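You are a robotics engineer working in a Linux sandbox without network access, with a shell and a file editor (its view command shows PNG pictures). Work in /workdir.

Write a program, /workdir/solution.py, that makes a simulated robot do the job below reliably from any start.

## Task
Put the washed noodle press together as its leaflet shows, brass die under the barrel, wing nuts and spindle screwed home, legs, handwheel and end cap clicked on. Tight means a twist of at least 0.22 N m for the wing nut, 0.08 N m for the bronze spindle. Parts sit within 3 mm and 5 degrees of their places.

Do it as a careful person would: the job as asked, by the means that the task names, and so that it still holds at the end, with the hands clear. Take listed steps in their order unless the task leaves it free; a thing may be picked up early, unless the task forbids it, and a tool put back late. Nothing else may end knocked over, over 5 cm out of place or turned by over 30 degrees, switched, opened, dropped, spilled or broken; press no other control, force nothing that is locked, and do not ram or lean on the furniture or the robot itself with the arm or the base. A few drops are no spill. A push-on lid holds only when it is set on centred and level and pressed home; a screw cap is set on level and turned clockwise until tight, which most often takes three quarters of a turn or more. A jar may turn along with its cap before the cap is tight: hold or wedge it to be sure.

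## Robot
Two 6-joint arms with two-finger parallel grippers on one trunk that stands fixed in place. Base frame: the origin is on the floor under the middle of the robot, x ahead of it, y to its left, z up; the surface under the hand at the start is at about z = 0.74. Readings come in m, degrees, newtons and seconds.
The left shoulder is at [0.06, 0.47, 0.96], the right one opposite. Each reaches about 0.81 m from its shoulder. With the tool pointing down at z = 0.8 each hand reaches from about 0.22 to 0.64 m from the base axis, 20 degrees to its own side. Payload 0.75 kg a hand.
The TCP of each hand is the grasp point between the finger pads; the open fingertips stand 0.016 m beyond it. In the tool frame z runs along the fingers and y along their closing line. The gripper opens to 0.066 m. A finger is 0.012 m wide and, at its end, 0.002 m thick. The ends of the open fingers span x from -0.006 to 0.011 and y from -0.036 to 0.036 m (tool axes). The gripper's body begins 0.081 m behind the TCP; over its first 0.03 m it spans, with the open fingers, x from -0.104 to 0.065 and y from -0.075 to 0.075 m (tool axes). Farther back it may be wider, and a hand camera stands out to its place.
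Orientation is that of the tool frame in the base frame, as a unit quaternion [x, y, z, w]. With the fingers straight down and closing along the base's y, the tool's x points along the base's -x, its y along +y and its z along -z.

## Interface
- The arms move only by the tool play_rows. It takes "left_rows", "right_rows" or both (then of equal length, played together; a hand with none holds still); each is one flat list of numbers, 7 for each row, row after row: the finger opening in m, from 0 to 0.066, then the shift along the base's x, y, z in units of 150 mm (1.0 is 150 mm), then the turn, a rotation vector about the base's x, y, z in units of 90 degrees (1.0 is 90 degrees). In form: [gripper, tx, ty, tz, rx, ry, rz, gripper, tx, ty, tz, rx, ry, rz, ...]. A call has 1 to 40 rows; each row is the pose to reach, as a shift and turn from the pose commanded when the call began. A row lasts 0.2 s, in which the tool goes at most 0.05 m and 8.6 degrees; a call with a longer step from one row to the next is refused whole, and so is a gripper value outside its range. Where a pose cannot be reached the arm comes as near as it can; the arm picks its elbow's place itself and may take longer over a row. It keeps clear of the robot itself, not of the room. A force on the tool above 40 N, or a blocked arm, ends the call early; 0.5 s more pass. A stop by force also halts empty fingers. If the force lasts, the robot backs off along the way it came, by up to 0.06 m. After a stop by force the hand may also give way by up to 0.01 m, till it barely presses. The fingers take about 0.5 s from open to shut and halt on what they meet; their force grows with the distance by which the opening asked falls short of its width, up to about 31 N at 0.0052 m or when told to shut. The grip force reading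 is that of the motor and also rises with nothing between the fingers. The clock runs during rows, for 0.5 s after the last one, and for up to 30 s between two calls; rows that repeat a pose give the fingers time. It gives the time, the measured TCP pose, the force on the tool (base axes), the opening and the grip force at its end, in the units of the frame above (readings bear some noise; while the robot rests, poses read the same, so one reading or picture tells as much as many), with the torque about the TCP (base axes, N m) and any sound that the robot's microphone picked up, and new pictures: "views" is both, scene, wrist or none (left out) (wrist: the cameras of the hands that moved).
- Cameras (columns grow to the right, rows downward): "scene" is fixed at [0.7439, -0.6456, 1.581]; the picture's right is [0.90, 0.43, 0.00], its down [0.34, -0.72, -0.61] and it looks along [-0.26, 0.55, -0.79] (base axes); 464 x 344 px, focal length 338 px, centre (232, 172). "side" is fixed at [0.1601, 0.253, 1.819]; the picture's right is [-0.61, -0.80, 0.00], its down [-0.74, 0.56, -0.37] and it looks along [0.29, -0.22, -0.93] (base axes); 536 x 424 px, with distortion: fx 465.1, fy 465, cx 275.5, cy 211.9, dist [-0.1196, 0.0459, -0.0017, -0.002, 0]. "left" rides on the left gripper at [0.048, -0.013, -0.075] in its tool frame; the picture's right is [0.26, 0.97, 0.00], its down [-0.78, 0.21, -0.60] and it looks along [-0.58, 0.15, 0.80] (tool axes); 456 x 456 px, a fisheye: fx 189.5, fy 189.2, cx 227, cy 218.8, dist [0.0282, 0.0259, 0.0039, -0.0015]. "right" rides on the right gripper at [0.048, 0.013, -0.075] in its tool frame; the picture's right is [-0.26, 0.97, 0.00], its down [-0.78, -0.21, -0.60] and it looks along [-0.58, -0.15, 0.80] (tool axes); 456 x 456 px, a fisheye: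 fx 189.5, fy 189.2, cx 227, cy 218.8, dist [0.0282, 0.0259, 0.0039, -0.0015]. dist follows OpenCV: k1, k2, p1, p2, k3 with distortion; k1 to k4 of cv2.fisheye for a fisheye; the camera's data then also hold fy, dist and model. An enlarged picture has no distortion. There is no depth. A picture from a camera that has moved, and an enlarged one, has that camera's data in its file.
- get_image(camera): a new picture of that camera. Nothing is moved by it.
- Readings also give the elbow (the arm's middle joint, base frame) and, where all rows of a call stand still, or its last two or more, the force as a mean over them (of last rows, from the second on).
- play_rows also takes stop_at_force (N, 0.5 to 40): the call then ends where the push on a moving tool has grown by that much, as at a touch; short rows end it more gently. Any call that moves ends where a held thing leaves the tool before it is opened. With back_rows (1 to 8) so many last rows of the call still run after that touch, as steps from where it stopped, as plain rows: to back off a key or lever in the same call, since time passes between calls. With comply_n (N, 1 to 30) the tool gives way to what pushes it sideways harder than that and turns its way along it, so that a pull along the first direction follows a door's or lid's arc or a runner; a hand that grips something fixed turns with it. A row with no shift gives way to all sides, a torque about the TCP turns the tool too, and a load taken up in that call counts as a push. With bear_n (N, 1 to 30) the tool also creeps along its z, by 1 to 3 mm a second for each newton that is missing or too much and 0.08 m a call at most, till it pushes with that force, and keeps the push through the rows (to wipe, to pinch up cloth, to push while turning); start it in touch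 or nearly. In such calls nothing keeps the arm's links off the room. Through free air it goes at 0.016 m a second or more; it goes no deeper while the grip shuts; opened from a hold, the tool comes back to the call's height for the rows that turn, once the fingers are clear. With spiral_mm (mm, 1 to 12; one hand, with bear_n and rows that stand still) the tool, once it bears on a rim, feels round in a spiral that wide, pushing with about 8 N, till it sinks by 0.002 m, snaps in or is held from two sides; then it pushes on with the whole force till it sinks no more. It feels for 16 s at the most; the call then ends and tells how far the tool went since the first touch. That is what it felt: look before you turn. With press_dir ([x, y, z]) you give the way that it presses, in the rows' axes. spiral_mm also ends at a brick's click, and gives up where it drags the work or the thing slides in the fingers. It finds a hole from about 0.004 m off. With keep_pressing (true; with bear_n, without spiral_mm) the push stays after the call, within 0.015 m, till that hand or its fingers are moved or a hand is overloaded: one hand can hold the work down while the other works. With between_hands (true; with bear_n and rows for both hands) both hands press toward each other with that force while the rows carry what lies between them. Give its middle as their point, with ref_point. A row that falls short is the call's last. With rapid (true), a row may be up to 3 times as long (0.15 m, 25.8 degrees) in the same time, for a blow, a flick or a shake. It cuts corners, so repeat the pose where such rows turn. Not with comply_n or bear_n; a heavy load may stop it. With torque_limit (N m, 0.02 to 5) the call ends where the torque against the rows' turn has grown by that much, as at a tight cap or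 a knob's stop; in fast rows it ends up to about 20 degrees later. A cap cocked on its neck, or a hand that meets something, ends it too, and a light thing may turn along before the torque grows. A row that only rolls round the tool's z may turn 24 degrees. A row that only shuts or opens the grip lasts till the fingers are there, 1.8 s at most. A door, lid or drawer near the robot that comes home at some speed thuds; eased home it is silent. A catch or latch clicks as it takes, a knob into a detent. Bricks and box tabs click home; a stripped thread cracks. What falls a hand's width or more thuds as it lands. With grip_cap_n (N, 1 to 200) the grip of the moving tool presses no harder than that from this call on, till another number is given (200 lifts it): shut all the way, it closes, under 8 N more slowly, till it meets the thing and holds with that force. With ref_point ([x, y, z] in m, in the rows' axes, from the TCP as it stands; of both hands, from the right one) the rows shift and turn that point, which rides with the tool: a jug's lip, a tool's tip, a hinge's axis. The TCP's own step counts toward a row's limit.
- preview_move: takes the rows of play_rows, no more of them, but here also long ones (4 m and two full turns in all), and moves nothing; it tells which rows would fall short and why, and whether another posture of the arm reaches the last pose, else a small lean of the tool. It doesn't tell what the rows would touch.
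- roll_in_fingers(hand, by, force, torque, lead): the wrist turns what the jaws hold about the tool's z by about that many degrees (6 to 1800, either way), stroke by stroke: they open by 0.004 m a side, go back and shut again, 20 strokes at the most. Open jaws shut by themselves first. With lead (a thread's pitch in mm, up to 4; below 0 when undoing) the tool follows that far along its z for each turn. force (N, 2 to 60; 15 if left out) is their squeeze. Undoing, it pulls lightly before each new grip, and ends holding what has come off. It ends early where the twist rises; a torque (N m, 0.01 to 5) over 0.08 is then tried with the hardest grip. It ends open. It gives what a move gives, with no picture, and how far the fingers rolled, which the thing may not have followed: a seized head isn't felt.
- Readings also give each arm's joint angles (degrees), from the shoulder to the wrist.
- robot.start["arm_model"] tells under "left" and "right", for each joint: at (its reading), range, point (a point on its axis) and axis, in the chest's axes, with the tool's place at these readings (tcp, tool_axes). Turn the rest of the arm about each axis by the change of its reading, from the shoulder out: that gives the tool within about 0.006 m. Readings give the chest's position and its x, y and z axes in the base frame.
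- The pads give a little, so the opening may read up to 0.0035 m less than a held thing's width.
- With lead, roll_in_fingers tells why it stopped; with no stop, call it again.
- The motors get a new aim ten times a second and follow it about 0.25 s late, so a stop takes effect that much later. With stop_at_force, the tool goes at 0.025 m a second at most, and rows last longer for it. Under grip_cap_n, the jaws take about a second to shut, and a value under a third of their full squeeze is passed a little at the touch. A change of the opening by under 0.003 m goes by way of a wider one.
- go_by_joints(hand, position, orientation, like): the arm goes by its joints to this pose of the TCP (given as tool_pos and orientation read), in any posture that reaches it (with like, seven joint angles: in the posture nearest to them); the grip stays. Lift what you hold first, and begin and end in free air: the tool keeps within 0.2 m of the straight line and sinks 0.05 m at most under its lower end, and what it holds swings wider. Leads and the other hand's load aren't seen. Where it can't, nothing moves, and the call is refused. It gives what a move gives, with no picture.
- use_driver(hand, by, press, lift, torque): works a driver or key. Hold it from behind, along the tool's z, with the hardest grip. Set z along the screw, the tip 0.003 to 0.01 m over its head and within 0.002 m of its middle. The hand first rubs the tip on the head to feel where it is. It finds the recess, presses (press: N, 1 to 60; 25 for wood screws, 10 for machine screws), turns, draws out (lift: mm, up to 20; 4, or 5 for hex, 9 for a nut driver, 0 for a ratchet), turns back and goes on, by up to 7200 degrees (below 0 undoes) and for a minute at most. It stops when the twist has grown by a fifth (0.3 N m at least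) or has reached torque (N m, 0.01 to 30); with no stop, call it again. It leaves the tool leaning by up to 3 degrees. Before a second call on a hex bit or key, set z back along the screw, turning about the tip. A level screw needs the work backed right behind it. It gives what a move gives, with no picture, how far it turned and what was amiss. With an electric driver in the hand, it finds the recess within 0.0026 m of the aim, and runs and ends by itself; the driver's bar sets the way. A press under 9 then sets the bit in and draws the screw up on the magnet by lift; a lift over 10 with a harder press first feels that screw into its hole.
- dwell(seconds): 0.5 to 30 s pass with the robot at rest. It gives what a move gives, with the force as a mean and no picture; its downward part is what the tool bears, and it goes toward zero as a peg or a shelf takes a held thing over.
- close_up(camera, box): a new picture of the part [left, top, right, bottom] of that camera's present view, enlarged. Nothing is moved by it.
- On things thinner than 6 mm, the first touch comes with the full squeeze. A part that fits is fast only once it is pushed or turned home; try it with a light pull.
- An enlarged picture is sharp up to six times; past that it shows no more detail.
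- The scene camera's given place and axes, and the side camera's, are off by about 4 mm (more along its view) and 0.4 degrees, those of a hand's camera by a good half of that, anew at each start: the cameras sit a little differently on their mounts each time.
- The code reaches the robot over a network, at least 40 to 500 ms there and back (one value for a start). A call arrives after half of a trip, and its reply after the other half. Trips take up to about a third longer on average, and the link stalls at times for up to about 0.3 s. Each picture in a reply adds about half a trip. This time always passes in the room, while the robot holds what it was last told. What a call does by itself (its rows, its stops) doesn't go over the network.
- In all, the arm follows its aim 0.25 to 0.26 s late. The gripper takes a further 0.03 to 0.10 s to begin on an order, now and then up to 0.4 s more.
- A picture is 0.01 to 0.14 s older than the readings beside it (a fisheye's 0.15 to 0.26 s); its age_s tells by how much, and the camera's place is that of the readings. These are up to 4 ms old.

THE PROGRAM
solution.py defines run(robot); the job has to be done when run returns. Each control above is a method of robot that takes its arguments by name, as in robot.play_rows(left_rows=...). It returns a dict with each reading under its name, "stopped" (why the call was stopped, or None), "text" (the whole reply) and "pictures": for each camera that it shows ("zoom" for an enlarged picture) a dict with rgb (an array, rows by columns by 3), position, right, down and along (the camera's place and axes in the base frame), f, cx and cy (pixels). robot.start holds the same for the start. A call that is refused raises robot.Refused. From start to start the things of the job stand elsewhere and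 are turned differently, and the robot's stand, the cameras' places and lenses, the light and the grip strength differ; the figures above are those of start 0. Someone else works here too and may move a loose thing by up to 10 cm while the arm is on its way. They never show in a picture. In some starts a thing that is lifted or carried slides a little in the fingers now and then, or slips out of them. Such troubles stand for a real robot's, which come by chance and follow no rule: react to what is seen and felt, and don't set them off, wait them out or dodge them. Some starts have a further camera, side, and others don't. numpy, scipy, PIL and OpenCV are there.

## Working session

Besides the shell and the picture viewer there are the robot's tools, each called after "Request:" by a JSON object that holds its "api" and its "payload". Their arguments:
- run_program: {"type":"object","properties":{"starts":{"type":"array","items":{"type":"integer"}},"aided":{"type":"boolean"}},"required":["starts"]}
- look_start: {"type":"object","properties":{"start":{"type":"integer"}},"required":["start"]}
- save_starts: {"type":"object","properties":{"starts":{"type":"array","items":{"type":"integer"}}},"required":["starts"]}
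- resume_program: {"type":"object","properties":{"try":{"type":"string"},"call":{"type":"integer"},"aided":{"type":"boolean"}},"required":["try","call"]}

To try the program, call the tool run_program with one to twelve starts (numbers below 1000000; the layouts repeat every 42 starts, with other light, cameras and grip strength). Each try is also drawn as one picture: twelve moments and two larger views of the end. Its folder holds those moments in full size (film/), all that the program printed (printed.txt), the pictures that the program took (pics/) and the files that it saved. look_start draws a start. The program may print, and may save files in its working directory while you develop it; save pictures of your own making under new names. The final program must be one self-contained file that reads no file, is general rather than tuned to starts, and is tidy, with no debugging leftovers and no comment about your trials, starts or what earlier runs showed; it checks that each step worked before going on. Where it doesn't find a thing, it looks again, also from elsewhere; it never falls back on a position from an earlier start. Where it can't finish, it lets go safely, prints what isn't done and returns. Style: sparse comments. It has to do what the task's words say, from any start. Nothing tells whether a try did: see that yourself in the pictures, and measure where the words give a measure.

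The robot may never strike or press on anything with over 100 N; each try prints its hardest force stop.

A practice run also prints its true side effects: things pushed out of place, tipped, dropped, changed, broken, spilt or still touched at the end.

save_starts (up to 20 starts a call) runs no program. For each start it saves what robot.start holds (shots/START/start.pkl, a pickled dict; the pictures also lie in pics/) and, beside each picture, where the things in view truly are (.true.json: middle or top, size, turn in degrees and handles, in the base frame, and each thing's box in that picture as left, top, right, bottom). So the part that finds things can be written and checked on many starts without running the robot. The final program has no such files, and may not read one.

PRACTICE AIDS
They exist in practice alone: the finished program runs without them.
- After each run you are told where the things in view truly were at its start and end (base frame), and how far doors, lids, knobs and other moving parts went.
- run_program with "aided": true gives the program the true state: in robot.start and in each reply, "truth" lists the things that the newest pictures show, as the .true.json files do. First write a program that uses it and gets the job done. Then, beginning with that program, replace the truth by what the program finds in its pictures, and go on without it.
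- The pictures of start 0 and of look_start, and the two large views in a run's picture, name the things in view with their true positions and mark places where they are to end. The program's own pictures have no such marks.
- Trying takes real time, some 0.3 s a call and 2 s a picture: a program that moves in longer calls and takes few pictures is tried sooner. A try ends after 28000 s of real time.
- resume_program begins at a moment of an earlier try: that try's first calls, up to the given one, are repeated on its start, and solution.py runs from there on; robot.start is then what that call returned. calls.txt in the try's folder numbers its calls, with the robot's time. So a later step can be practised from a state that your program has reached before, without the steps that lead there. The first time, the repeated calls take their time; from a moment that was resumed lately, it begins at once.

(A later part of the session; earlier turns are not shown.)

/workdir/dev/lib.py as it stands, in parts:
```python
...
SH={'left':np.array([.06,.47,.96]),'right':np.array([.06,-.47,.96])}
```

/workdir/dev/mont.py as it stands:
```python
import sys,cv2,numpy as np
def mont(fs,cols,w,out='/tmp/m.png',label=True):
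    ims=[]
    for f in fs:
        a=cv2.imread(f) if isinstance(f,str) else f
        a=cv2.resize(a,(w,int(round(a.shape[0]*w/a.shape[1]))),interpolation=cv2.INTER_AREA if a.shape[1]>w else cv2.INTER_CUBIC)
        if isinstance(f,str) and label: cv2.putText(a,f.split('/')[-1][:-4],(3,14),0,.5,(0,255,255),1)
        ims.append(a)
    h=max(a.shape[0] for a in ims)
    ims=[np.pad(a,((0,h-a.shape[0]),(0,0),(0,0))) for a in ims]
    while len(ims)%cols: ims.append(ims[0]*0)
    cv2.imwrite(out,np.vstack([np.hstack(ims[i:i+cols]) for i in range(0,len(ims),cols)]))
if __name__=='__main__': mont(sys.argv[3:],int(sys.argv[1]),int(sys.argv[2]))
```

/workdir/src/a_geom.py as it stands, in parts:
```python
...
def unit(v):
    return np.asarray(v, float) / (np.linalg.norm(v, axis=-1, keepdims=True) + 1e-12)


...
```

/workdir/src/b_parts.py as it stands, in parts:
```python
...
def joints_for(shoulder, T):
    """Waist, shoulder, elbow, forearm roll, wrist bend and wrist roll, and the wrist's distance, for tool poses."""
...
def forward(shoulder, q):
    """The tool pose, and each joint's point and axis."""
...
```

```bash
cd /workdir; cat dev/lib.py dev/basic.py solution.py dev/t6.py
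```

```text
import pickle,sys,glob,os,time
PIXEL_MIDDLE=0.5
for _f in sorted(glob.glob('/workdir/src/[a-c]_*.py')): exec(compile(open(_f).read(),_f,'exec'))
np.set_printoptions(suppress=True,linewidth=200,precision=2)
from mont import mont
def draw(v,bodies,scale=1.5,others=(),im=None,col=(0,0,255)):
    if im is None: im=cv2.resize(v.rgb[:,:,::-1],None,fx=scale,fy=scale,interpolation=cv2.INTER_CUBIC)
    for s,T in bodies:
        P,D=v.visible_edges(s,T,[(o,p,-.12*MM) for o,p in bodies if p is not T]+list(others))
        if not len(P): continue
        for u in (v.project(P)+.5)*scale-.5: cv2.circle(im,tuple(int(round(a*8)) for a in u),6,col,-1,cv2.LINE_AA,3)
    return im
def readpose(r,h): return frame(r[h+'_tool_pos'],Rotation.from_quat(r[h+'_orientation']).as_matrix())
SH={'left':np.array([.06,.47,.96]),'right':np.array([.06,-.47,.96])}
import numpy as np, cv2, pickle, time
from scipy.spatial.transform import Rotation as Rot
from cam import *
DOWN=np.array([[-1,0,0],[0,1,0],[0,0,-1.]])
SH={'left':np.array([.06,.47,.96]),'right':np.array([.06,-.47,.96])}
def rz(d): return Rot.from_euler('z',d,degrees=True).as_matrix()
def ry(d): return Rot.from_euler('y',d,degrees=True).as_matrix()
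def rx(d): return Rot.from_euler('x',d,degrees=True).as_matrix()
def ori(h,p,tilt,daz=0,roll=0):
    d=np.array(p[:2])-SH[h][:2]
    return rz(np.degrees(np.arctan2(d[1],d[0]))+daz)@ry(-tilt)@DOWN@rz(roll)
class B:
    def __init__(s,robot):
        s.r=robot; s.last=robot.start; s.log=[]
        s.cmd={h:(np.array(s.last[h+'_tool_pos']),Rot.from_quat(s.last[h+'_orientation']).as_matrix()) for h in('left','right')}
        s.g={'left':.066,'right':.066}
    def pose(s,h): return np.array(s.last[h+'_tool_pos']),Rot.from_quat(s.last[h+'_orientation']).as_matrix()
    def move(s,h,p=None,R=None,g=None,step=.04,hold=1,quiet=False,**k):
        p0,R0=s.cmd[h]; p=p0 if p is None else np.array(p,float); R=R0 if R is None else R
        if g is not None: s.g[h]=g
        rv=Rot.from_matrix(R@R0.T).as_rotvec(degrees=True)
        n=max(1,int(np.ceil(max(np.linalg.norm(p-p0)/step,np.linalg.norm(rv)/8))))
        rows=[]
        for i in list(range(1,n+1))+[n]*hold: rows+=[s.g[h],*((p-p0)*i/n/.15),*(rv*i/n/90)]
        s.last=s.r.play_rows(**{h+'_rows':[float(x) for x in rows]},**k)
        s.cmd[h]=(p,R)
        q,Q=s.pose(h)
        extra=[l for l in s.last['text'].split('\n') if not l.startswith(('left_','right_','chest','t:')) and 'joints allow' not in l]
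        if not quiet or extra: print(h,'n',n,'t',s.last['t'],'at',q,'err',np.round((q-p)*1000,1),np.round(Rot.from_matrix(Q@R.T).as_rotvec(degrees=True),1),s.last[h+'_ft_force'],s.last[h+'_gripper_width'],s.last['stopped'],extra)
        if s.last['stopped'] or any('reach' in e for e in extra): s.cmd[h]=(q,Q)
        return s.last
    def zoom(s,cam,X,half,name,p=None):
        p=p or s.r.start['pictures'][cam]
        u=proj(p,np.array(X,float)); H,W=p['rgb'].shape[:2]
        return s.box(cam,[int(u[0]-half),int(u[1]-half*H/W),int(u[0]+half),int(u[1]+half*H/W)],name)
    def box(s,cam,box,name):
        r=s.r.close_up(camera=cam,box=box)
        z=r['pictures']['zoom']; cv2.imwrite(name+'.png',z['rgb'][:,:,::-1]); s.log.append((name,z,{k:v for k,v in s.last.items() if k!='pictures'},r.get('truth')))
        return z
    def pic(s,cam,name):
        r=s.r.get_image(camera=cam)
        z=r['pictures'][cam]; cv2.imwrite(name+'.png',z['rgb'][:,:,::-1]); s.log.append((name,z,{k:v for k,v in s.last.items() if k!='pictures'},r.get('truth')))
        return z
    def save(s): pickle.dump(s.log,open('log.pkl','wb'))
CAM={'left':np.array([.048,-.013,-.075]),'right':np.array([.048,.013,-.075])}
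def wdist(h,p,R): return np.linalg.norm(np.array(p)-.2*R[:,2]-SH[h])
def wzoom(b,h,X,rad,name):
    p=b.r.get_image(camera=h)['pictures'][h]
    X=np.array(X,float); d=np.linalg.norm(X-p['position']); u=proj(p,X); half=190*(rad/d+.07)
    return b.box(h,[int(max(0,u[0]-half)),int(max(0,u[1]-half)),int(min(456,u[0]+half)),int(min(456,u[1]+half))],name)
import sys; sys.path.insert(0,'/workdir/dev')
from basic import *
import lib
def run(robot):
    b=B(robot); rng=np.random.default_rng(0); D=[]
    c=np.array(robot.start['truth'][0]['centre'])
    b.move('right',[.2,-.6,1.05],DOWN,quiet=True); b.move('left',[.2,.6,1.05],DOWN,quiet=True)
    fixed=[b.zoom(k,c,.15*robot.start['pictures'][k]['f']/np.linalg.norm(c-robot.start['pictures'][k]['position'])*1.2,k) for k in('scene','side')]
    def rec(h,p,R,tag,**k):
        r=b.move(h,p,R,quiet=True,hold=2,views='wrist',**k)
        D.append(dict(h=h,cmd=b.cmd[h],tag=tag,pic=r['pictures'][h],read={k:v for k,v in r.items() if k not in('pictures','truth')}))
    for h in('left','right'):
        sg=1 if h=='left' else -1
        b.move(h,[.38,sg*.2,1.0],ori(h,[.38,sg*.2],20),quiet=True)
        n=0
        while n<30:
            p=c+[rng.uniform(-.2,.03),sg*rng.uniform(-.05,.2),0]; p[2]=rng.uniform(.85,1.0)
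            if np.linalg.norm((p-c)[:2])>.08 or h=='left': p[2]=max(p[2],.9)
            tilt=rng.uniform(0,50); roll=rng.choice([0,0,0,60,-60,120,-120])
            if roll: p[2]=max(p[2],.94)
            R=ori(h,p,tilt,rng.uniform(-40,40),roll); T=lib.frame(p,R)
            T0=lib.frame(*b.cmd[h]); g=lib.gap(T0,T)
            if min(lib.reach_margin(SH[h],lib.nudged(T0,g*u)) for u in np.linspace(.05,1,20))<.012 or np.linalg.norm(g[3:])>2.4: continue
            d=R.T@(c-p)-CAM[h]; d/=np.linalg.norm(d)
            if d@[-.2,0,.98]<.72: continue
            rec(h,p,R,'rand'); n+=1
        p=c+[-.06,sg*.06,0]; p[2]=.96; b.move(h,p,ori(h,p,30),quiet=True); p[2]=.87; R=ori(h,p,30); rec(h,p,R,'home')
        for k in range(6):
            for s in(1,-1):
                x=np.zeros(6); x[k]=s*(.02 if k<3 else .1); x[:3]=ori(h,p,0)@x[:3]; x[3:]=R@x[3:]
                T=lib.nudged(lib.frame(p,R),x); b.move(h,T[:3,3],T[:3,:3],quiet=True); rec(h,p,R,f'back{k}{s}')
        for k in range(3):
            for i in range(1,7): rec(h,p+ori(h,p,0)[:,k]*.002*i,R,f'step{k}')
            for i in range(5,-1,-1): rec(h,p+ori(h,p,0)[:,k]*.002*i,R,f'step{k}')
        b.move(h,p+[0,0,.1],quiet=True)
        b.move(h,[.2,sg*.6,1.05],DOWN,quiet=True)
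    pickle.dump((robot.start['truth'][0],fixed,D),open('cal.pkl','wb'))
from lib import *
OUT={}
for st in(0,4,10):
    t,fixed,D=pickle.load(open(f'../runs/008_start{st}/cal.pkl','rb'))
    B=flat(*t['centre'][:2],.74,t['yaw']*DEG); bodies=[(SHAPES['base'],B)]
    for p in fixed:
        v=View(p); f=fit_body([v],SHAPES['base'],B,spread_of([6,6,1],[.3,.3,1])); print('fixed',gap(B,f.pose)/np.r_[[MM]*3,[DEG]*3],f.quality)
    ims=[];prev={};res=[]
    t0=time.time()
    for i,d in enumerate(D):
        h=d['h']; T=readpose(d['read'],h); best=None
        for init,S in([(T,spread_of(7,3.5))]+([(T@prev[h],spread_of(3,1.5))] if h in prev else [])):
            v=View(d['pic']); v.pose=init@inv(T)@v.given; v.blockers=hand_bodies(init,.068,3*MM)
            f=fit_camera([v],bodies,init,S,rounds=4)
            if best is None or f.quality>best[0].quality: best=(f,v)
        f,v=best
        if f.quality>.6: prev[h]=inv(T)@f.pose
        res.append(dict(h=h,tag=d['tag'],cmd=frame(*d['cmd']),read=T,true=f.pose,q=f.quality,cov=f.cov,cam=v.pose,given=v.given,r=d['read']))
        if i%13==0: ims.append(draw(v,bodies,1))
    print(st,time.time()-t0,np.round([r['q'] for r in res[:30]],2))
    OUT[st]=res
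pickle.dump(OUT,open('calres.pkl','wb'))
mont(ims[:8],4,456)
```

```bash
cd /workdir/dev; export OMP_NUM_THREADS=1; cat > t7.py <<'E'
from lib import *
from scipy.optimize import least_squares
O=pickle.load(open('calres.pkl','rb'))
U=np.r_[[MM]*3,[DEG]*3]
for st in (0,4):
  for h in HANDS:
    R=[r for r in O[st] if r['h']==h]
    print(st,h)
    for r in R[:12]:
        q,d=joints_for(SH[h],r['read']); qc,_=joints_for(SH[h],r['cmd']); qt,_=joints_for(SH[h],r['true'])
        print(q/DEG,'rd-cmd',(q-qc)/DEG,'true-read',gap(r['read'],r['true'])/U,'%.2f'%r['q'])
    print(R[0]['r'][h+'_joint angles'])
E
python3 t7.py
```

```text
0 left
[-48.4  -59.64  86.84  47.86  32.49  51.44] rd-cmd [ 0.15 -0.58 -1.23 -5.11  2.    4.86] true-read [-1.42  3.38  2.8  -5.72  3.55  2.63] 0.72
[-58.52 -75.52 106.6   36.26  37.58  56.48] rd-cmd [ 0.49  1.18 -1.66 -4.01  2.    4.35] true-read [-8.58  1.47  5.05 -5.17  2.85  3.46] 0.72
[-44.88 -43.5   50.8   12.48  69.33  14.91] rd-cmd [ 0.28 -0.5   0.61 -1.39  0.25  1.28] true-read [-2.51 -4.4   3.34 -4.6   1.67  2.96] 0.70
[-37.22 -42.97  51.31 -10.25  67.25 -84.98] rd-cmd [-0.44  1.58  0.46  1.   -0.31 -0.61] true-read [ 2.67 -7.05  7.6  -4.7   1.74  4.06] 0.70
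[-44.76 -57.88  80.62 -10.03  40.77 -98.91] rd-cmd [-0.41  1.23  0.19  2.02  0.21 -2.  ] true-read [ 3.42 -5.61  8.99 -4.55  1.9   4.86] 0.72
[-46.76 -61.8   95.24  29.23  34.69 -54.26] rd-cmd [ 0.16  0.95  0.04 -0.91  0.15  0.71] true-read [-8.2  -1.66  4.86 -5.02  2.2   4.39] 0.75
[-58.46 -33.22  32.44   3.17  76.62 -15.36] rd-cmd [ 0.39  0.03 -0.37 -0.78  0.59  0.13] true-read [-8.24 -7.    3.72 -4.29  2.16  3.38] 0.71
[-43.22 -60.96  79.79   1.6   69.09  24.64] rd-cmd [ 0.74  1.64 -0.8  -1.72  1.34  1.34] true-read [-5.9  -3.18  7.3  -4.46  1.01  4.4 ] 0.72
[-39.69 -63.76  86.41   6.25  47.89 -74.8 ] rd-cmd [-0.17  0.84  0.27  0.73  0.18 -0.53] true-read [-0.42 -3.69  9.03 -5.06  1.87  4.17] 0.73
[-30.67 -52.    76.     1.65  29.02  -3.51] rd-cmd [ 0.24 -0.75  0.8  -2.2   0.78  2.22] true-read [-2.06  3.   12.04 -4.49  0.79  5.07] 0.69
[-49.49 -38.55  43.37  24.38  60.1   11.73] rd-cmd [ 0.66 -0.05 -0.45 -2.26  0.65  1.87] true-read [-4.37 -4.91  2.37 -4.58  2.17  2.6 ] 0.70
[-36.45 -40.43  63.48 -29.27  35.01  43.7 ] rd-cmd [ 0.35  1.75 -0.74 -1.58  1.62  1.72] true-read [ 4.29  6.03  9.67 -4.93  0.42  5.63] 0.60
[48.4, 19.2, 0.0, 98.1, -47.9, 32.4, -51.5]
0 right
[  32.88  -51.27   73.73   29.54   29.77 -161.08] rd-cmd [ 0.19  0.16 -0.81 -2.63  2.25  2.82] true-read [ 6.14 -9.28  7.4   4.28  0.2  -2.34] 0.72
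[ 53.83 -43.39  49.19  -4.62  66.7   15.96] rd-cmd [-0.3  -0.32  0.79  0.47 -0.51 -0.5 ] true-read [-0.88 -5.64  6.14  3.3   2.58 -0.09] 0.75
[ 45.14 -41.05  57.37 -23.53  55.62  55.22] rd-cmd [ 0.1  -0.19  0.34  0.24 -0.27 -0.66] true-read [-6.24 -2.93  1.79  3.1   1.44 -1.39] 0.69
[ 40.82 -53.81  73.85 -16.96  44.9   33.72] rd-cmd [-0.03  2.04 -0.3   0.59  0.06 -0.53] true-read [-5.04 -4.61 -1.22  3.47  0.7  -1.82] 0.70
[ 52.96 -54.95  72.69 -39.44  41.58  58.01] rd-cmd [-0.27  1.97  0.47  0.3  -0.39 -0.68] true-read [  0.91 -10.12  -1.17   2.91   3.07  -0.53] 0.71
[ 35.   -48.37  67.03  11.83  60.1  -40.68] rd-cmd [-0.3   0.18 -0.36  1.29  1.34 -0.72] true-read [ 5.53 -3.57  1.32  4.64  1.15 -1.3 ] 0.78
[ 48.22 -42.69  52.93  23.43  61.12   6.93] rd-cmd [-0.49 -0.1   0.29  0.4   0.61 -0.45] true-read [-4.01 -3.67  6.31  3.15 -0.2  -0.99] 0.73
[ 49.98 -52.33  73.87   6.25  60.12 -24.36] rd-cmd [-0.61  2.16 -0.93  1.28  1.14 -0.59] true-read [ 0.51 -4.58  8.03  3.15  1.99 -0.91] 0.69
[ 37.57 -52.46  66.3   -0.74  60.39 -53.54] rd-cmd [-0.41  0.27 -0.52  1.6   1.99 -1.07] true-read [ 1.95 -4.07 -2.42  4.99  0.85 -1.18] 0.76
[ 56.15 -45.57  43.44   4.04  85.03  30.2 ] rd-cmd [-0.15 -0.58  0.99  0.02 -0.44 -0.08] true-read [-7.07 -2.17 -0.07  3.09  1.05  0.06] 0.75
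[ 34.39 -42.83  61.45  34.79  41.57 -54.34] rd-cmd [ 0.06  0.15 -0.63  0.28  1.39  0.03] true-read [ 4.31 -9.36  7.96  3.47 -0.26 -2.9 ] 0.71
[ 43.01 -56.86  74.12 -29.59  42.37 -11.65] rd-cmd [-0.62  1.69 -0.61  2.58  0.09 -2.64] true-read [  0.58 -10.55  -4.86   4.65   1.69  -1.17] 0.71
[32.9, 27.5, 0.0, 85.0, 29.5, 29.7, -161.1]
4 left
[-52.73 -29.77  30.89   0.03  87.67 -32.92] rd-cmd [ 0.31 -1.8   2.2  -0.42 -0.93  0.27] true-read [-2.3  -3.61  2.54 -2.41 -2.03  5.34] 0.70
[-55.05 -68.62 102.19  53.4   30.13  43.98] rd-cmd [ 0.29  0.84 -1.69 -8.04  1.46  8.08] true-read [-9.67 -9.5   5.05 -5.71  0.93  2.51] 0.77
[-68.99 -86.24 117.84  37.22  38.09  53.81] rd-cmd [ 0.5   0.02 -1.69 -5.37  2.61  5.92] true-read [-10.41  -8.08   5.38  -5.18   1.03   3.16] 0.78
[-53.53 -35.41  39.34  -1.89  85.58  31.09] rd-cmd [ 0.44 -0.25 -0.22 -1.18  1.2   0.71] true-read [-1.72 -5.65  0.9  -2.48 -2.12  5.56] 0.68
[-50.12 -55.45  72.53  12.93  61.23  12.89] rd-cmd [ 0.74  1.14 -0.38 -2.18  0.82  2.45] true-read [-1.83 -7.61  4.32 -3.8  -1.41  4.95] 0.68
[-41.58 -57.16  73.56 -11.33  59.15 -82.34] rd-cmd [-0.33  1.03  0.25  0.99  0.12 -0.54] true-read [-2.63 -3.53  1.26 -2.32 -0.9   5.46] 0.75
[-50.69 -68.51  95.32 -11.49  36.47 -96.77] rd-cmd [-0.49  0.68 -0.07  2.27  0.58 -2.28] true-read [-5.28 -4.97  3.28 -2.91 -0.07  4.82] 0.78
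[-53.68 -72.96 110.32  32.56  31.19 -58.59] rd-cmd [ 0.62  0.    0.13 -2.24  0.1   2.83] true-read [-5.99 -5.82  3.52 -5.67  0.73  3.53] 0.75
[-65.01 -47.03  56.54   3.3   66.12 -15.83] rd-cmd [ 0.36 -0.95  0.82 -0.92  0.14  0.54] true-read [-4.6  -6.39  4.02 -3.16 -0.45  5.03] 0.76
[-50.81 -72.91  95.04   1.79  64.96  23.93] rd-cmd [ 0.49  0.75 -1.07 -1.66  1.66  1.17] true-read [-3.79 -6.22  3.84 -2.05 -2.11  5.46] 0.77
[-45.5  -76.08 102.08   6.29  44.1  -75.21] rd-cmd [0.06 0.1  0.03 0.19 0.66 0.1 ] true-read [-5.41 -6.81  5.35 -3.16 -1.1   4.74] 0.77
[-34.04 -64.75  95.86   0.9   21.1   -2.61] rd-cmd [ 0.53 -1.32  0.89 -4.45  0.4   4.83] true-read [-1.76 -2.82  9.41 -3.9   0.7   4.45] 0.81
[52.8, 49.2, 0.0, 41.8, 0.0, 88.0, 32.9]
4 right
[ 56.54 -51.32  62.48  -2.63  75.78 -78.32] rd-cmd [-0.5   0.17 -0.65  1.25  1.61 -0.71] true-read [ 5.27  5.81  0.38 -3.57 -5.44  6.13] 0.70
[ 31.45 -62.9   99.43  40.57  30.98 -64.69] rd-cmd [-0.26  1.44  0.01  1.67  0.75 -1.6 ] true-read [ 1.09  8.39 -3.54 -5.42 -2.14  9.25] 0.62
[ 51.84 -66.65  86.93  -3.27  65.79  36.62] rd-cmd [-0.02 -0.77  0.67 -0.29 -0.04  0.1 ] true-read [ 6.92 -3.98 -1.52 -2.45 -5.42  8.23] 0.65
[ 59.38 -58.89  85.29 -25.9   42.56  52.47] rd-cmd [-0.15 -0.69  0.93 -0.24 -0.01 -0.08] true-read [-1.09 12.01  2.19 -3.63 -6.34  7.7 ] 0.71
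[ 50.96 -58.8   81.4  -45.32  45.84  13.17] rd-cmd [-0.07  0.86  0.49  1.61  0.02 -1.73] true-read [-2.99  9.43  2.12 -2.29 -6.78  7.68] 0.68
[ 40.65 -60.31  74.21  17.18  55.29 -97.87] rd-cmd [-0.29  0.21 -0.55  0.99  1.86 -0.77] true-read [ 3.63  2.27 -6.85 -4.29 -4.79  6.4 ] 0.68
[ 61.34 -51.86  63.35  -4.9   60.92  16.68] rd-cmd [-0.22 -0.6   1.04  0.47 -0.6  -0.49] true-read [ 0.1   7.33 -1.53 -3.32 -7.08  6.06] 0.72
[ 52.05 -51.5   75.87 -26.8   48.56  60.93] rd-cmd [ 0.08 -0.44  0.95 -0.29 -0.66  0.15] true-read [-0.3  13.    4.41 -4.85 -5.87  7.69] 0.66
[ 47.77 -64.32  89.32 -19.44  39.79  37.36] rd-cmd [-0.12  1.29  0.2   0.3  -0.31 -0.16] true-read [-1.57 10.99  1.18 -4.87 -6.2   7.55] 0.69
[ 60.69 -64.82  86.06 -43.93  38.55  64.23] rd-cmd [-0.32  0.39  1.26 -0.38 -0.81  0.13] true-read [-5.29 15.39  5.85 -4.23 -6.72  6.62] 0.70
[ 41.52 -58.61  83.66  12.69  53.27 -42.51] rd-cmd [-0.32 -0.6   0.59  1.25  0.54 -0.68] true-read [  0.2    4.67 -10.25  -3.98  -6.09   7.8 ] 0.74
[ 55.37 -50.2   66.11  24.87  55.6    3.9 ] rd-cmd [-0.22 -0.63  1.46  0.44 -0.47 -0.62] true-read [ -4.36   4.57 -10.4   -3.07  -6.95   6.16] 0.71
[56.5, 27.5, 0.0, 73.7, -2.6, 75.8, -78.3]
```

```bash
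cd /workdir/dev; export OMP_NUM_THREADS=1; cat > t7.py <<'E'
from lib import *
O=pickle.load(open('calres.pkl','rb'))
U=np.r_[[MM]*3,[DEG]*3]
def cols(h,r):
    q,d=joints_for(SH[h],r['read']); T,P,A=forward(SH[h],q); t=T[:3,3]
    J=np.r_[np.cross(A,t-P).T,A.T]
    masses=[(.8,(P[1]+P[2])/2,2),(.7,(P[2]+P[3])/2,3),(.2,P[4],4),(.7,P[5]+.08*T[:3,2],6)]
    g=np.array([sum(m*9.8*np.cross(c-P[j],-UP)@A[j] for m,c,k in masses if k>j) for j in range(6)])
    qc,_=joints_for(SH[h],r['cmd'])
    C={}
    C['off']=J*DEG
    C['grav']=(J*g)[:,1:5]*DEG
    C['mountR']=np.r_[np.zeros((3,3)),T[:3,:3]]*DEG
    C['mountT']=np.r_[T[:3,:3],np.zeros((3,3))]*MM
    C['baseR']=np.r_[np.cross(np.eye(3),t-SH[h]).T,np.eye(3)]*DEG
    C['baseT']=np.r_[np.eye(3),np.zeros((3,3))]*MM
    C['len']=np.r_[np.c_[unit(P[2]-P[1]),unit(P[3]-P[2])],np.zeros((3,2))]*MM
    C['scale']=J*q*DEG
    C['lag']=J*(qc-q)
    C['q']=q;C['J']=J
    return C
for names in (['off'],['off','grav'],['off','mountR','mountT'],['off','grav','mountR','mountT'],['off','grav','mountR','mountT','baseT'],['off','grav','mountR','mountT','baseR','baseT'],['off','grav','mountR','mountT','baseR','baseT','len'],['off','grav','mountR','mountT','baseR','baseT','scale'],['off','grav','mountR','mountT','baseR','baseT','back'],['off','grav','mountR','mountT','baseR','baseT','lag']):
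  print(names)
  for st in O:
    for h in HANDS:
      R=[r for r in O[st] if r['h']==h][:31]
      Cs=[cols(h,r) for r in R]
      for i,c in enumerate(Cs): c['back']=c['J']*np.sign(c['q']-Cs[i-1]['q'])*DEG
      X=np.array([np.hstack([c[n] for n in names]) for c in Cs])[1:]; Y=np.array([gap(r['read'],r['true']) for r in R])[1:]
      W=1/np.r_[[MM]*3,[.3*DEG]*3]
      A=(X*W[:,None]).reshape(-1,X.shape[2]); y=(Y*W).ravel()
      x=np.linalg.solve(A.T@A+np.eye(A.shape[1])/100,A.T@y)
      res=(Y-X@x)/U
      print('  ',st,h[0],res.std(0),x if len(x)<26 and 'baseT' in names else '')
E
python3 t7.py
```

```text
['off']
   0 l [2.88 2.47 2.74 0.58 0.67 0.39] 
   0 r [3.06 2.41 2.91 0.58 0.64 0.48] 
   4 l [1.59 2.1  2.05 0.36 0.49 0.31] 
   4 r [2.45 2.86 2.75 0.75 0.93 0.41] 
   10 l [1.71 2.35 2.23 0.63 0.59 0.35] 
   10 r [1.97 2.53 2.82 0.86 0.65 0.52] 
['off', 'grav']
   0 l [2.84 2.35 1.88 0.61 0.68 0.41] 
   0 r [3.04 2.44 2.91 0.56 0.63 0.47] 
   4 l [1.57 2.01 1.65 0.42 0.51 0.3 ] 
   4 r [2.52 2.74 2.6  0.8  0.88 0.46] 
   10 l [1.71 2.32 2.26 0.61 0.61 0.34] 
   10 r [2.05 2.44 2.77 0.86 0.64 0.54] 
['off', 'mountR', 'mountT']
   0 l [2.56 2.16 2.55 0.56 0.58 0.34] 
   0 r [2.3  1.98 3.07 0.54 0.62 0.43] 
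   4 l [1.51 1.98 1.94 0.35 0.49 0.33] 
   4 r [2.6  2.48 2.83 0.77 0.83 0.34] 
   10 l [1.43 2.28 1.87 0.64 0.57 0.36] 
   10 r [1.94 2.23 2.86 0.69 0.6  0.33] 
['off', 'grav', 'mountR', 'mountT']
   0 l [2.55 1.99 2.08 0.6  0.59 0.34] 
   0 r [2.36 1.95 3.06 0.55 0.6  0.41] 
   4 l [1.5  1.9  1.58 0.42 0.51 0.29] 
   4 r [2.55 2.49 2.68 0.77 0.86 0.32] 
   10 l [1.45 2.25 1.92 0.63 0.57 0.35] 
   10 r [1.89 2.17 2.78 0.7  0.64 0.28] 
['off', 'grav', 'mountR', 'mountT', 'baseT']
   0 l [2.35 1.84 1.93 0.56 0.55 0.35] [ 1.18  0.62  1.11 -4.06 -3.09 -1.01  0.04 -0.32  0.72  0.23 -0.26  0.22 -1.01  1.22 -1.08  1.83 -8.41  3.7  14.2 ]
   0 r [2.09 1.95 3.01 0.53 0.61 0.38] [-0.72 -0.98  1.54  4.01 -1.48 -0.36 -0.01 -0.21  1.01  0.81  0.33 -0.06 -0.36  1.88 -1.88  2.55  0.6  -6.62 -1.61]
   4 l [1.46 1.17 1.53 0.38 0.48 0.24] [-0.2  -0.42 -0.31  0.16 -2.41 -2.83  0.02  0.02  0.55  0.55 -0.08  0.04 -2.83  0.16  0.88 -1.36 -7.51  1.77 -2.88]
   4 r [2.55 2.48 2.69 0.76 0.82 0.31] [ 2.63 -0.34 -1.27 -6.56 -0.08 -1.18 -0.01  0.37  0.11 -1.1   0.2  -0.39 -1.18  1.08 -0.85 -1.41  4.65  3.02 -7.75]
   10 l [1.23 1.95 1.99 0.6  0.56 0.33] [-0.12 -0.1  -0.34 -0.12  3.75  1.58  0.07 -0.2  -0.18 -0.59  0.02  0.03  1.58 -1.54  0.37 -3.21  7.82  1.29 -5.94]
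   10 r [1.74 2.1  2.78 0.68 0.55 0.21] [  1.38  -2.02   0.17  -3.17  -0.98   3.31   0.03   0.24   0.16  -1.28  -0.04  -0.72   3.31   1.45   0.88  -4.71   0.54   5.87 -13.05]
['off', 'grav', 'mountR', 'mountT', 'baseR', 'baseT']
   0 l [2.36 1.84 1.95 0.56 0.53 0.35] [ 0.61  1.07  1.1  -4.01 -3.12 -0.99  0.04 -0.32  0.96  0.26 -0.27  0.22 -0.99  1.21 -1.1   2.15 -0.36 -0.25  0.61 -8.84  3.51 14.64]
   0 r [2.07 1.97 2.64 0.5  0.62 0.38] [-0.41  0.77  1.44  3.44 -1.67 -0.38 -0.03 -0.14  1.78  1.35  0.45 -0.03 -0.38  2.1  -2.05  3.22  1.71 -0.72 -0.41 -0.79 -4.95 -0.8 ]
   4 l [1.43 1.18 1.57 0.38 0.46 0.24] [-0.07  0.34 -0.35  0.24 -2.48 -2.8   0.02  0.04  1.1   0.58 -0.12  0.05 -2.8   0.17  0.87 -0.83 -0.68 -0.39 -0.07 -8.06  1.44 -2.2 ]
   4 r [2.54 2.48 2.68 0.75 0.82 0.31] [ 1.31  0.46 -1.31 -6.56 -0.16 -1.19 -0.01  0.39  0.51 -0.96  0.21 -0.34 -1.19  1.08 -0.86 -0.93  0.68 -0.52  1.31  4.54  2.9  -7.32]
   10 l [1.25 1.91 1.89 0.61 0.56 0.33] [-0.11 -0.37 -0.44 -0.41  3.69  1.54  0.06 -0.16 -0.33 -0.46  0.07  0.05  1.54 -1.49  0.36 -3.42  0.5  -0.04 -0.11  9.13  2.23 -5.99]
   10 r [1.8  1.96 2.54 0.7  0.52 0.19] [  0.61  -2.82   0.1   -3.61  -0.92   3.24   0.03   0.22  -0.67  -1.22   0.11  -0.7    3.24   1.69   0.64  -5.75  -0.21   1.1    0.61  -1.26   7.85 -14.05]
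['off', 'grav', 'mountR', 'mountT', 'baseR', 'baseT', 'len']
   0 l [2.38 1.69 1.94 0.56 0.54 0.33] [  0.6    1.79  -0.2   -3.95  -2.96  -1.    -0.05  -0.04   0.77   0.22  -0.27   0.22  -1.     1.41  -1.21   2.18  -0.34  -0.16   0.6  -11.33   5.92  10.6    4.97  -0.25]
   0 r [2.06 1.96 2.64 0.5  0.62 0.38] [-0.41  0.56  1.69  3.44 -1.75 -0.39  0.   -0.21  1.82  1.54  0.45 -0.02 -0.39  2.1  -2.02  3.07  1.74 -0.74 -0.41  0.02 -4.07  1.03 -2.19  0.22]
   4 l [1.42 1.16 1.56 0.35 0.46 0.24] [-0.07  1.08 -0.48  0.26 -2.37 -2.81 -0.06 -0.04  1.03  0.52 -0.11  0.04 -2.81  0.27  0.83 -1.97 -0.58 -0.29 -0.07 -7.29  0.56 -5.61  1.93 -3.69]
   4 r [2.43 2.22 2.61 0.77 0.82 0.3 ] [  1.32  -0.24  -2.74  -6.71   0.    -1.16   0.01   0.97   0.53  -1.38   0.23  -0.3   -1.16   0.14  -0.87   0.65   0.9   -0.54   1.32  -0.71  -3.23 -12.37   6.95   6.83]
   10 l [1.14 1.9  1.75 0.59 0.52 0.32] [ -0.12   1.48  -0.78  -0.37   3.87   1.54  -0.14  -0.31  -0.4   -0.14   0.08   0.03   1.54  -1.24   0.43  -5.42   0.63   0.17  -0.12  10.92   0.49 -13.23   5.29  -8.41]
   10 r [1.69 1.86 2.54 0.69 0.5  0.19] [  0.6   -4.71  -0.97  -3.6   -0.84   3.23   0.17   0.79  -0.53  -1.55   0.1   -0.69   3.23   1.61   0.52  -3.75  -0.07   0.96   0.6   -4.4    4.69 -14.87   1.06   7.54]
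['off', 'grav', 'mountR', 'mountT', 'baseR', 'baseT', 'scale']
   0 l [2.32 1.64 1.91 0.54 0.55 0.35] 
   0 r [2.08 1.97 2.63 0.5  0.62 0.33] 
   4 l [1.4  1.17 1.56 0.37 0.47 0.24] 
   4 r [2.47 2.19 2.63 0.74 0.83 0.36] 
   10 l [1.22 1.92 1.72 0.6  0.55 0.33] 
   10 r [1.7  1.93 2.52 0.69 0.52 0.23] 
['off', 'grav', 'mountR', 'mountT', 'baseR', 'baseT', 'back']
   0 l [2.36 1.78 1.93 0.55 0.54 0.35] 
   0 r [2.02 1.94 2.56 0.51 0.62 0.38] 
   4 l [1.43 1.19 1.57 0.37 0.45 0.24] 
   4 r [2.52 2.5  2.67 0.74 0.81 0.32] 
   10 l [1.26 1.89 1.87 0.61 0.56 0.32] 
   10 r [1.76 2.01 2.46 0.67 0.51 0.22] 
['off', 'grav', 'mountR', 'mountT', 'baseR', 'baseT', 'lag']
   0 l [2.37 1.84 1.87 0.56 0.52 0.34] 
   0 r [2.02 1.97 2.45 0.48 0.63 0.38] 
   4 l [1.43 1.19 1.57 0.38 0.45 0.23] 
   4 r [2.49 2.45 2.67 0.74 0.83 0.33] 
   10 l [1.19 1.81 1.74 0.59 0.55 0.36] 
   10 r [1.81 1.92 2.31 0.71 0.55 0.19] 
```

```bash
cd /workdir/dev; export OMP_NUM_THREADS=1; cat > t8.py <<'E'
from lib import *
O=pickle.load(open('calres.pkl','rb'))
U=np.r_[[MM]*3,[DEG]*3]
for st,h in((0,'left'),(4,'right')):
    R=[r for r in O[st] if r['h']==h][30:]
    print(st,h)
    e0=inv(R[0]['read'])@R[0]['true']
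    for r in R[:13+24 if st==0 else 13]:
        q,d=joints_for(SH[h],r['read']); qc,_=joints_for(SH[h],r['cmd']); qt,_=joints_for(SH[h],r['true']@inv(e0))
        print('%7s'%r['tag'],'rd-cmd q',(q-qc)/DEG,(gap(r['cmd'],r['read'])/U)[:3],'t-r',gap(r['read']@e0,r['true'])/U,(qt-q)/DEG)
E
python3 t8.py | sed 's/  */ /g'
```

```text
0 left
 home rd-cmd q [ 0.29 -0.91 0.49 -1.51 0.09 1.27] [-1. 1. 6.1] t-r [ 0. 0. -0. -0. -0. 0.] [ 0. 0. 0. -0. 0. -0.]
 back01 rd-cmd q [ 0.34 -0.77 1.05 -1.96 -0.17 1.84] [-2.9 2.4 1.5] t-r [ 0.63 0.11 0.61 0.18 0.15 -0.04] [ 0.06 0.1 -0.4 -0.03 0.53 0.12]
back0-1 rd-cmd q [ 0.4 1.59 0.05 -2.05 0.75 2. ] [ -3.7 3.7 -18. ] t-r [-1.36 -0.46 0.59 0.32 -0.32 0.14] [-0.33 -0.17 0.19 1.05 -0.03 -1.05]
 back11 rd-cmd q [ 0.39 1.44 0.34 -1.73 0.44 1.77] [ -3.6 4.3 -17.8] t-r [-0.38 -0.39 0.59 0.43 -0.12 -0.02] [-0.19 0.03 -0.26 0.74 0.44 -0.57]
back1-1 rd-cmd q [ 0.03 1.35 0.39 -1.51 0.46 1.43] [ -6. 2.2 -17.2] t-r [-0.52 -0.37 0.36 0.36 0.02 -0.03] [-0.15 0.05 -0.26 0.47 0.47 -0.38]
 back21 rd-cmd q [ 0.09 1.41 0.94 -1.52 0.13 1.46] [ -7. 4.1 -20.7] t-r [-1.67 -0.74 0.74 0.73 -0.37 0.12] [-0.49 -0.09 -0.09 1.68 0.43 -1.55]
back2-1 rd-cmd q [ 0.25 0.22 0.12 -1.6 0.59 1.57] [-2.4 1.5 -4. ] t-r [-0.08 0.21 -0.18 -0.07 -0.04 0.02] [ 0.01 -0.05 0.17 -0.03 -0.19 0.01]
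 back31 rd-cmd q [ 0.57 0.27 0.13 -2.29 0.57 2.34] [-1.1 2.8 -4.5] t-r [-0.64 0.13 -0.58 -0.09 -0.13 -0.12] [-0.03 -0.11 0.38 -0.06 -0.42 0.16]
back3-1 rd-cmd q [ 0.21 0.18 0.4 -1.83 0.41 1.69] [-3.6 1.5 -5.1] t-r [ 0.05 -0.16 1.02 0.31 0.08 -0.1 ] [-0.04 0.05 -0.4 0.22 0.63 -0.06]
 back41 rd-cmd q [ 0.25 1.66 0.14 -1.62 0.67 1.67] [ -4.5 3.5 -19.2] t-r [-1.06 -0.83 -0.53 0.23 -0.29 0.05] [-0.29 0. 0.12 0.82 -0.17 -0.8 ]
back4-1 rd-cmd q [ 0.29 -0.18 1.38 -1.85 -0.3 1.8 ] [-4.7 3.8 -6.4] t-r [-1.27 -0.13 0.01 -0.03 -0.47 -0.15] [-0.19 -0.28 0.63 0.48 -0.71 -0.26]
 back51 rd-cmd q [ 0.34 -0.16 0.75 -2.14 0.54 2.35] [-4.3 3.2 -4.1] t-r [-0.8 -0.21 0.6 0.19 -0.21 0.11] [-0.2 -0.14 0.12 0.68 -0.01 -0.68]
back5-1 rd-cmd q [ 0.34 -0.14 0.67 -1.82 0.47 1.55] [-3.4 3.2 -3.6] t-r [-1.05 -0.18 0.15 0.07 -0.19 0.05] [-0.17 -0.16 0.28 0.45 -0.22 -0.47]
 step0 rd-cmd q [ 0.34 0.22 0. -1.82 0.77 1.55] [-1.99 1.78 -3.6 ] t-r [-0.96 -0.13 0.18 0.03 -0.23 0.06] [-0.16 -0.18 0.34 0.45 -0.31 -0.46]
 step0 rd-cmd q [ 0.34 0.58 -0.14 -1.85 0.94 1.52] [-2.29 1.95 -6.6 ] t-r [-0.61 -0.14 0.74 0.24 0.01 0.03] [-0.12 -0.06 -0.12 0.38 0.35 -0.37]
 step0 rd-cmd q [ 0.37 0.94 -0.02 -1.96 0.84 1.71] [ -2.88 2.73 -10.9 ] t-r [-1.5 -0.68 0.32 0.24 -0.38 0.14] [-0.36 -0.17 0.27 1.07 -0.21 -1.11]
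 step0 rd-cmd q [ 0.4 1.22 -0.22 -2.07 0.87 1.82] [ -2.48 2.41 -12.5 ] t-r [-1.39 -0.77 0.68 0.46 -0.28 0.13] [-0.38 -0.09 -0.02 1.24 0.23 -1.22]
 step0 rd-cmd q [ 0.35 1.51 -0.1 -1.82 0.77 1.57] [ -3.07 3.09 -16. ] t-r [-1.24 -1.12 0.95 0.72 -0.2 0.2 ] [-0.46 0.03 -0.4 1.55 0.72 -1.56]
 step0 rd-cmd q [ 0.33 1.84 -0.37 -1.78 0.96 1.52] [ -2.97 2.76 -17.9 ] t-r [-1.66 -1.34 1.25 0.87 -0.36 0.25] [-0.6 -0.02 -0.36 2.04 0.73 -2.04]
 step0 rd-cmd q [ 0.32 1.46 0.23 -1.77 0.74 1.5 ] [ -4.37 4.09 -17.5 ] t-r [-1.75 -1. 0.78 0.78 -0.37 0.23] [-0.55 -0.06 -0.17 1.91 0.51 -1.89]
 step0 rd-cmd q [ 0.33 1.05 0.76 -1.81 0.37 1.54] [ -5.08 4.81 -16.1 ] t-r [-1.97 -0.93 0.65 1.08 -0.16 0.23] [-0.59 0.05 -0.47 2.02 1.06 -1.98]
 step0 rd-cmd q [ 0.33 0.69 0.74 -1.77 0.37 1.55] [ -4.48 4.33 -12.4 ] t-r [-1.1 -0.78 1.06 0.74 -0.14 0.16] [-0.4 0.02 -0.43 1.44 0.82 -1.39]
 step0 rd-cmd q [ 0.33 0.27 0.69 -1.84 0.32 1.62] [-3.79 3.35 -7.7 ] t-r [-0.75 -0.03 0.51 0.26 0.07 -0.01] [-0.11 -0.05 -0.1 0.3 0.38 -0.28]
 step0 rd-cmd q [ 0.35 -0.03 0.75 -1.97 0.4 1.78] [-3.79 3.38 -5.1 ] t-r [-0.81 0.48 -0.08 0.15 0.05 0.02] [-0.06 -0.1 0.16 0.18 0.08 -0.18]
 step0 rd-cmd q [ 0.33 -0.36 0.63 -1.91 0.46 1.75] [-3.2 2.6 -1.1] t-r [-1. -0.11 -0.55 0. -0.22 0.05] [-0.15 -0.13 0.4 0.38 -0.43 -0.4 ]
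 step1 rd-cmd q [ 0.13 -0.34 0.55 -1.73 0.52 1.42] [-4.32 1.19 -0.9 ] t-r [-0.9 -0.02 -0.35 -0.05 -0.18 0.06] [-0.12 -0.15 0.4 0.26 -0.42 -0.32]
 step1 rd-cmd q [ 0.16 -0.3 0.45 -1.74 0.6 1.46] [-3.95 1.19 -0.7 ] t-r [-0.22 0.51 -0.31 -0.13 -0.13 -0.04] [ 0.03 -0.14 0.39 -0.09 -0.43 0.14]
 step1 rd-cmd q [ 0.12 -0.28 0.4 -1.7 0.63 1.4 ] [-4.07 0.88 -0.7 ] t-r [-0.24 0.94 -0.34 -0.31 -0.26 0.03] [ 0.06 -0.28 0.72 -0.13 -0.84 0.14]
 step1 rd-cmd q [ 0.2 -0.29 0.4 -1.76 0.65 1.51] [-3.59 1.38 -0.6 ] t-r [-1.14 0.92 -1.07 -0.44 -0.66 0.04] [-0.07 -0.47 1.36 0.22 -1.67 -0.16]
 step1 rd-cmd q [ 0.19 -0.29 0.43 -1.64 0.51 1.31] [-3.31 1.27 -0.5 ] t-r [-0.68 0.73 -0.66 -0.24 -0.46 0.05] [-0.05 -0.32 0.89 0.25 -1.08 -0.19]
 step1 rd-cmd q [ 0.21 -0.24 0.28 -1.68 0.62 1.46] [-3.04 1.07 -0.3 ] t-r [-0.15 0.51 -0.19 -0.08 -0.16 -0.02] [ 0.02 -0.14 0.35 0.02 -0.38 0.06]
 step1 rd-cmd q [ 0.45 -0.21 0.22 -1.89 0.66 1.85] [-1.41 2.47 -0.3 ] t-r [ 0.04 0.55 -0.15 0.02 -0.2 0.03] [-0.01 -0.11 0.27 0.24 -0.3 -0.15]
 step1 rd-cmd q [ 0.48 -0.2 0.24 -1.88 0.61 1.75] [-1.19 2.68 -0.4 ] t-r [-0.25 0.73 -0.2 -0.17 -0.33 -0.01] [ 0.01 -0.25 0.62 0.09 -0.73 0.01]
 step1 rd-cmd q [ 0.41 -0.2 0.25 -1.83 0.59 1.66] [-1.57 2.28 -0.5 ] t-r [-0.15 0.64 -0.62 -0.28 -0.23 0.04] [ 0.05 -0.19 0.61 -0.12 -0.78 0.11]
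 step1 rd-cmd q [ 0.42 -0.13 0.11 -1.95 0.78 1.85] [-1.65 2.09 -0.6 ] t-r [ 0.03 0.14 -0.15 -0.01 -0.09 -0.03] [ 0. -0.03 0.1 0.05 -0.14 0.02]
 step1 rd-cmd q [ 0.43 -0.12 0.08 -1.97 0.78 1.87] [-1.52 2.09 -0.6 ] t-r [ 0.24 0. 0.38 0.07 0.1 -0.07] [ 0.04 0.05 -0.21 -0.11 0.28 0.16]
 step1 rd-cmd q [ 0.43 -0.14 0.26 -1.98 0.62 1.89] [-1.8 2.4 -1.2] t-r [-0.29 -0.24 0.45 0.18 0.08 -0.07] [-0.05 0.03 -0.21 0.11 0.37 -0.05]
4 right
 home rd-cmd q [-0.23 -0.85 0.37 1.36 -0.22 -1.35] [-0.1 -0.2 6. ] t-r [ 0. 0. 0. 0. -0. 0.] [-0. 0. -0. 0. 0. 0.]
 back01 rd-cmd q [-0.18 -0.9 1.31 1.32 -0.58 -1.34] [-3.2 -3.3 1.3] t-r [ 0. 0.42 -0.46 -0.06 -0.23 0.05] [ 0.11 0.07 0.03 -0.47 -0.2 0.37]
back0-1 rd-cmd q [-0.11 1.25 0.72 1.19 -0.44 -1.08] [ -3.9 -3.4 -15.1] t-r [ 0.11 0.7 -0.79 -0.24 -0.27 0.01] [ 0.2 0.17 -0.14 -0.92 -0.03 0.82]
 back11 rd-cmd q [ 0.04 1.18 0.86 1.25 -0.67 -1.14] [ -5. -2.5 -14.9] t-r [ 0.14 0.58 -0.86 -0.07 -0.24 0.06] [ 0.12 0.14 -0.02 -0.52 -0.23 0.41]
back1-1 rd-cmd q [-0.18 1.15 0.93 1.27 -0.54 -1.21] [ -4. -4.3 -15.2] t-r [ 0.58 0.36 -0.43 -0.14 -0.18 -0. ] [ 0.07 0.14 -0.15 -0.53 0. 0.43]
 back21 rd-cmd q [-0.18 1.17 1.91 1.45 -1.18 -1.47] [ -6.8 -7.3 -20.1] t-r [ 0.67 0.31 -1.26 -0.18 -0.02 0.08] [-0.01 0.28 -0.25 -0.17 0.1 0.01]
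back2-1 rd-cmd q [-0.13 -0.82 0.98 1.14 -0.43 -1.14] [-2.5 -2.1 2.3] t-r [-0.09 0.1 -0.12 -0.1 -0.11 0.01] [ 0.08 0.01 -0.01 -0.36 -0.01 0.31]
 back31 rd-cmd q [ 0.01 -0.71 1.01 0.74 -0.27 -0.7 ] [-3.5 -2.3 0.9] t-r [-0.2 0.23 -0.06 -0.04 -0.3 0.04] [ 0.13 -0.04 0.13 -0.6 -0.25 0.49]
back3-1 rd-cmd q [-0.41 -0.72 1.01 1.74 -0.11 -1.68] [-2.1 -4.1 0.7] t-r [ 0.18 0.32 -0.17 -0.21 -0.13 -0.06] [ 0.12 0.09 -0.16 -0.66 0.14 0.64]
 back41 rd-cmd q [-0.33 0.92 0.69 1.55 -0.38 -1.36] [ -2.4 -3.8 -11.9] t-r [ 0.55 0.49 -0.21 -0.23 -0.12 0.02] [ 0.08 0.16 -0.28 -0.56 0.22 0.44]
back4-1 rd-cmd q [-0.26 -0.16 1.6 0.91 -0.88 -0.89] [-3.5 -5.7 -6.7] t-r [ 0.2 0.64 -0.2 -0.17 -0.14 0.09] [ 0.1 0.13 -0.2 -0.45 0.11 0.31]
 back51 rd-cmd q [-0.24 -0.14 1.16 1.56 -0.42 -1.59] [-3.6 -4. -5. ] t-r [ 0.23 0.42 -0.09 -0.14 -0.08 -0.01] [ 0.08 0.09 -0.17 -0.4 0.13 0.37]
back5-1 rd-cmd q [-0.32 -0.16 1.06 1.74 -0.2 -1.81] [-3.3 -4.3 -4.6] t-r [ 0.53 -0.22 -0.02 -0.19 -0.09 -0.07] [ 0.02 0.05 -0.12 -0.47 0.16 0.41]
```

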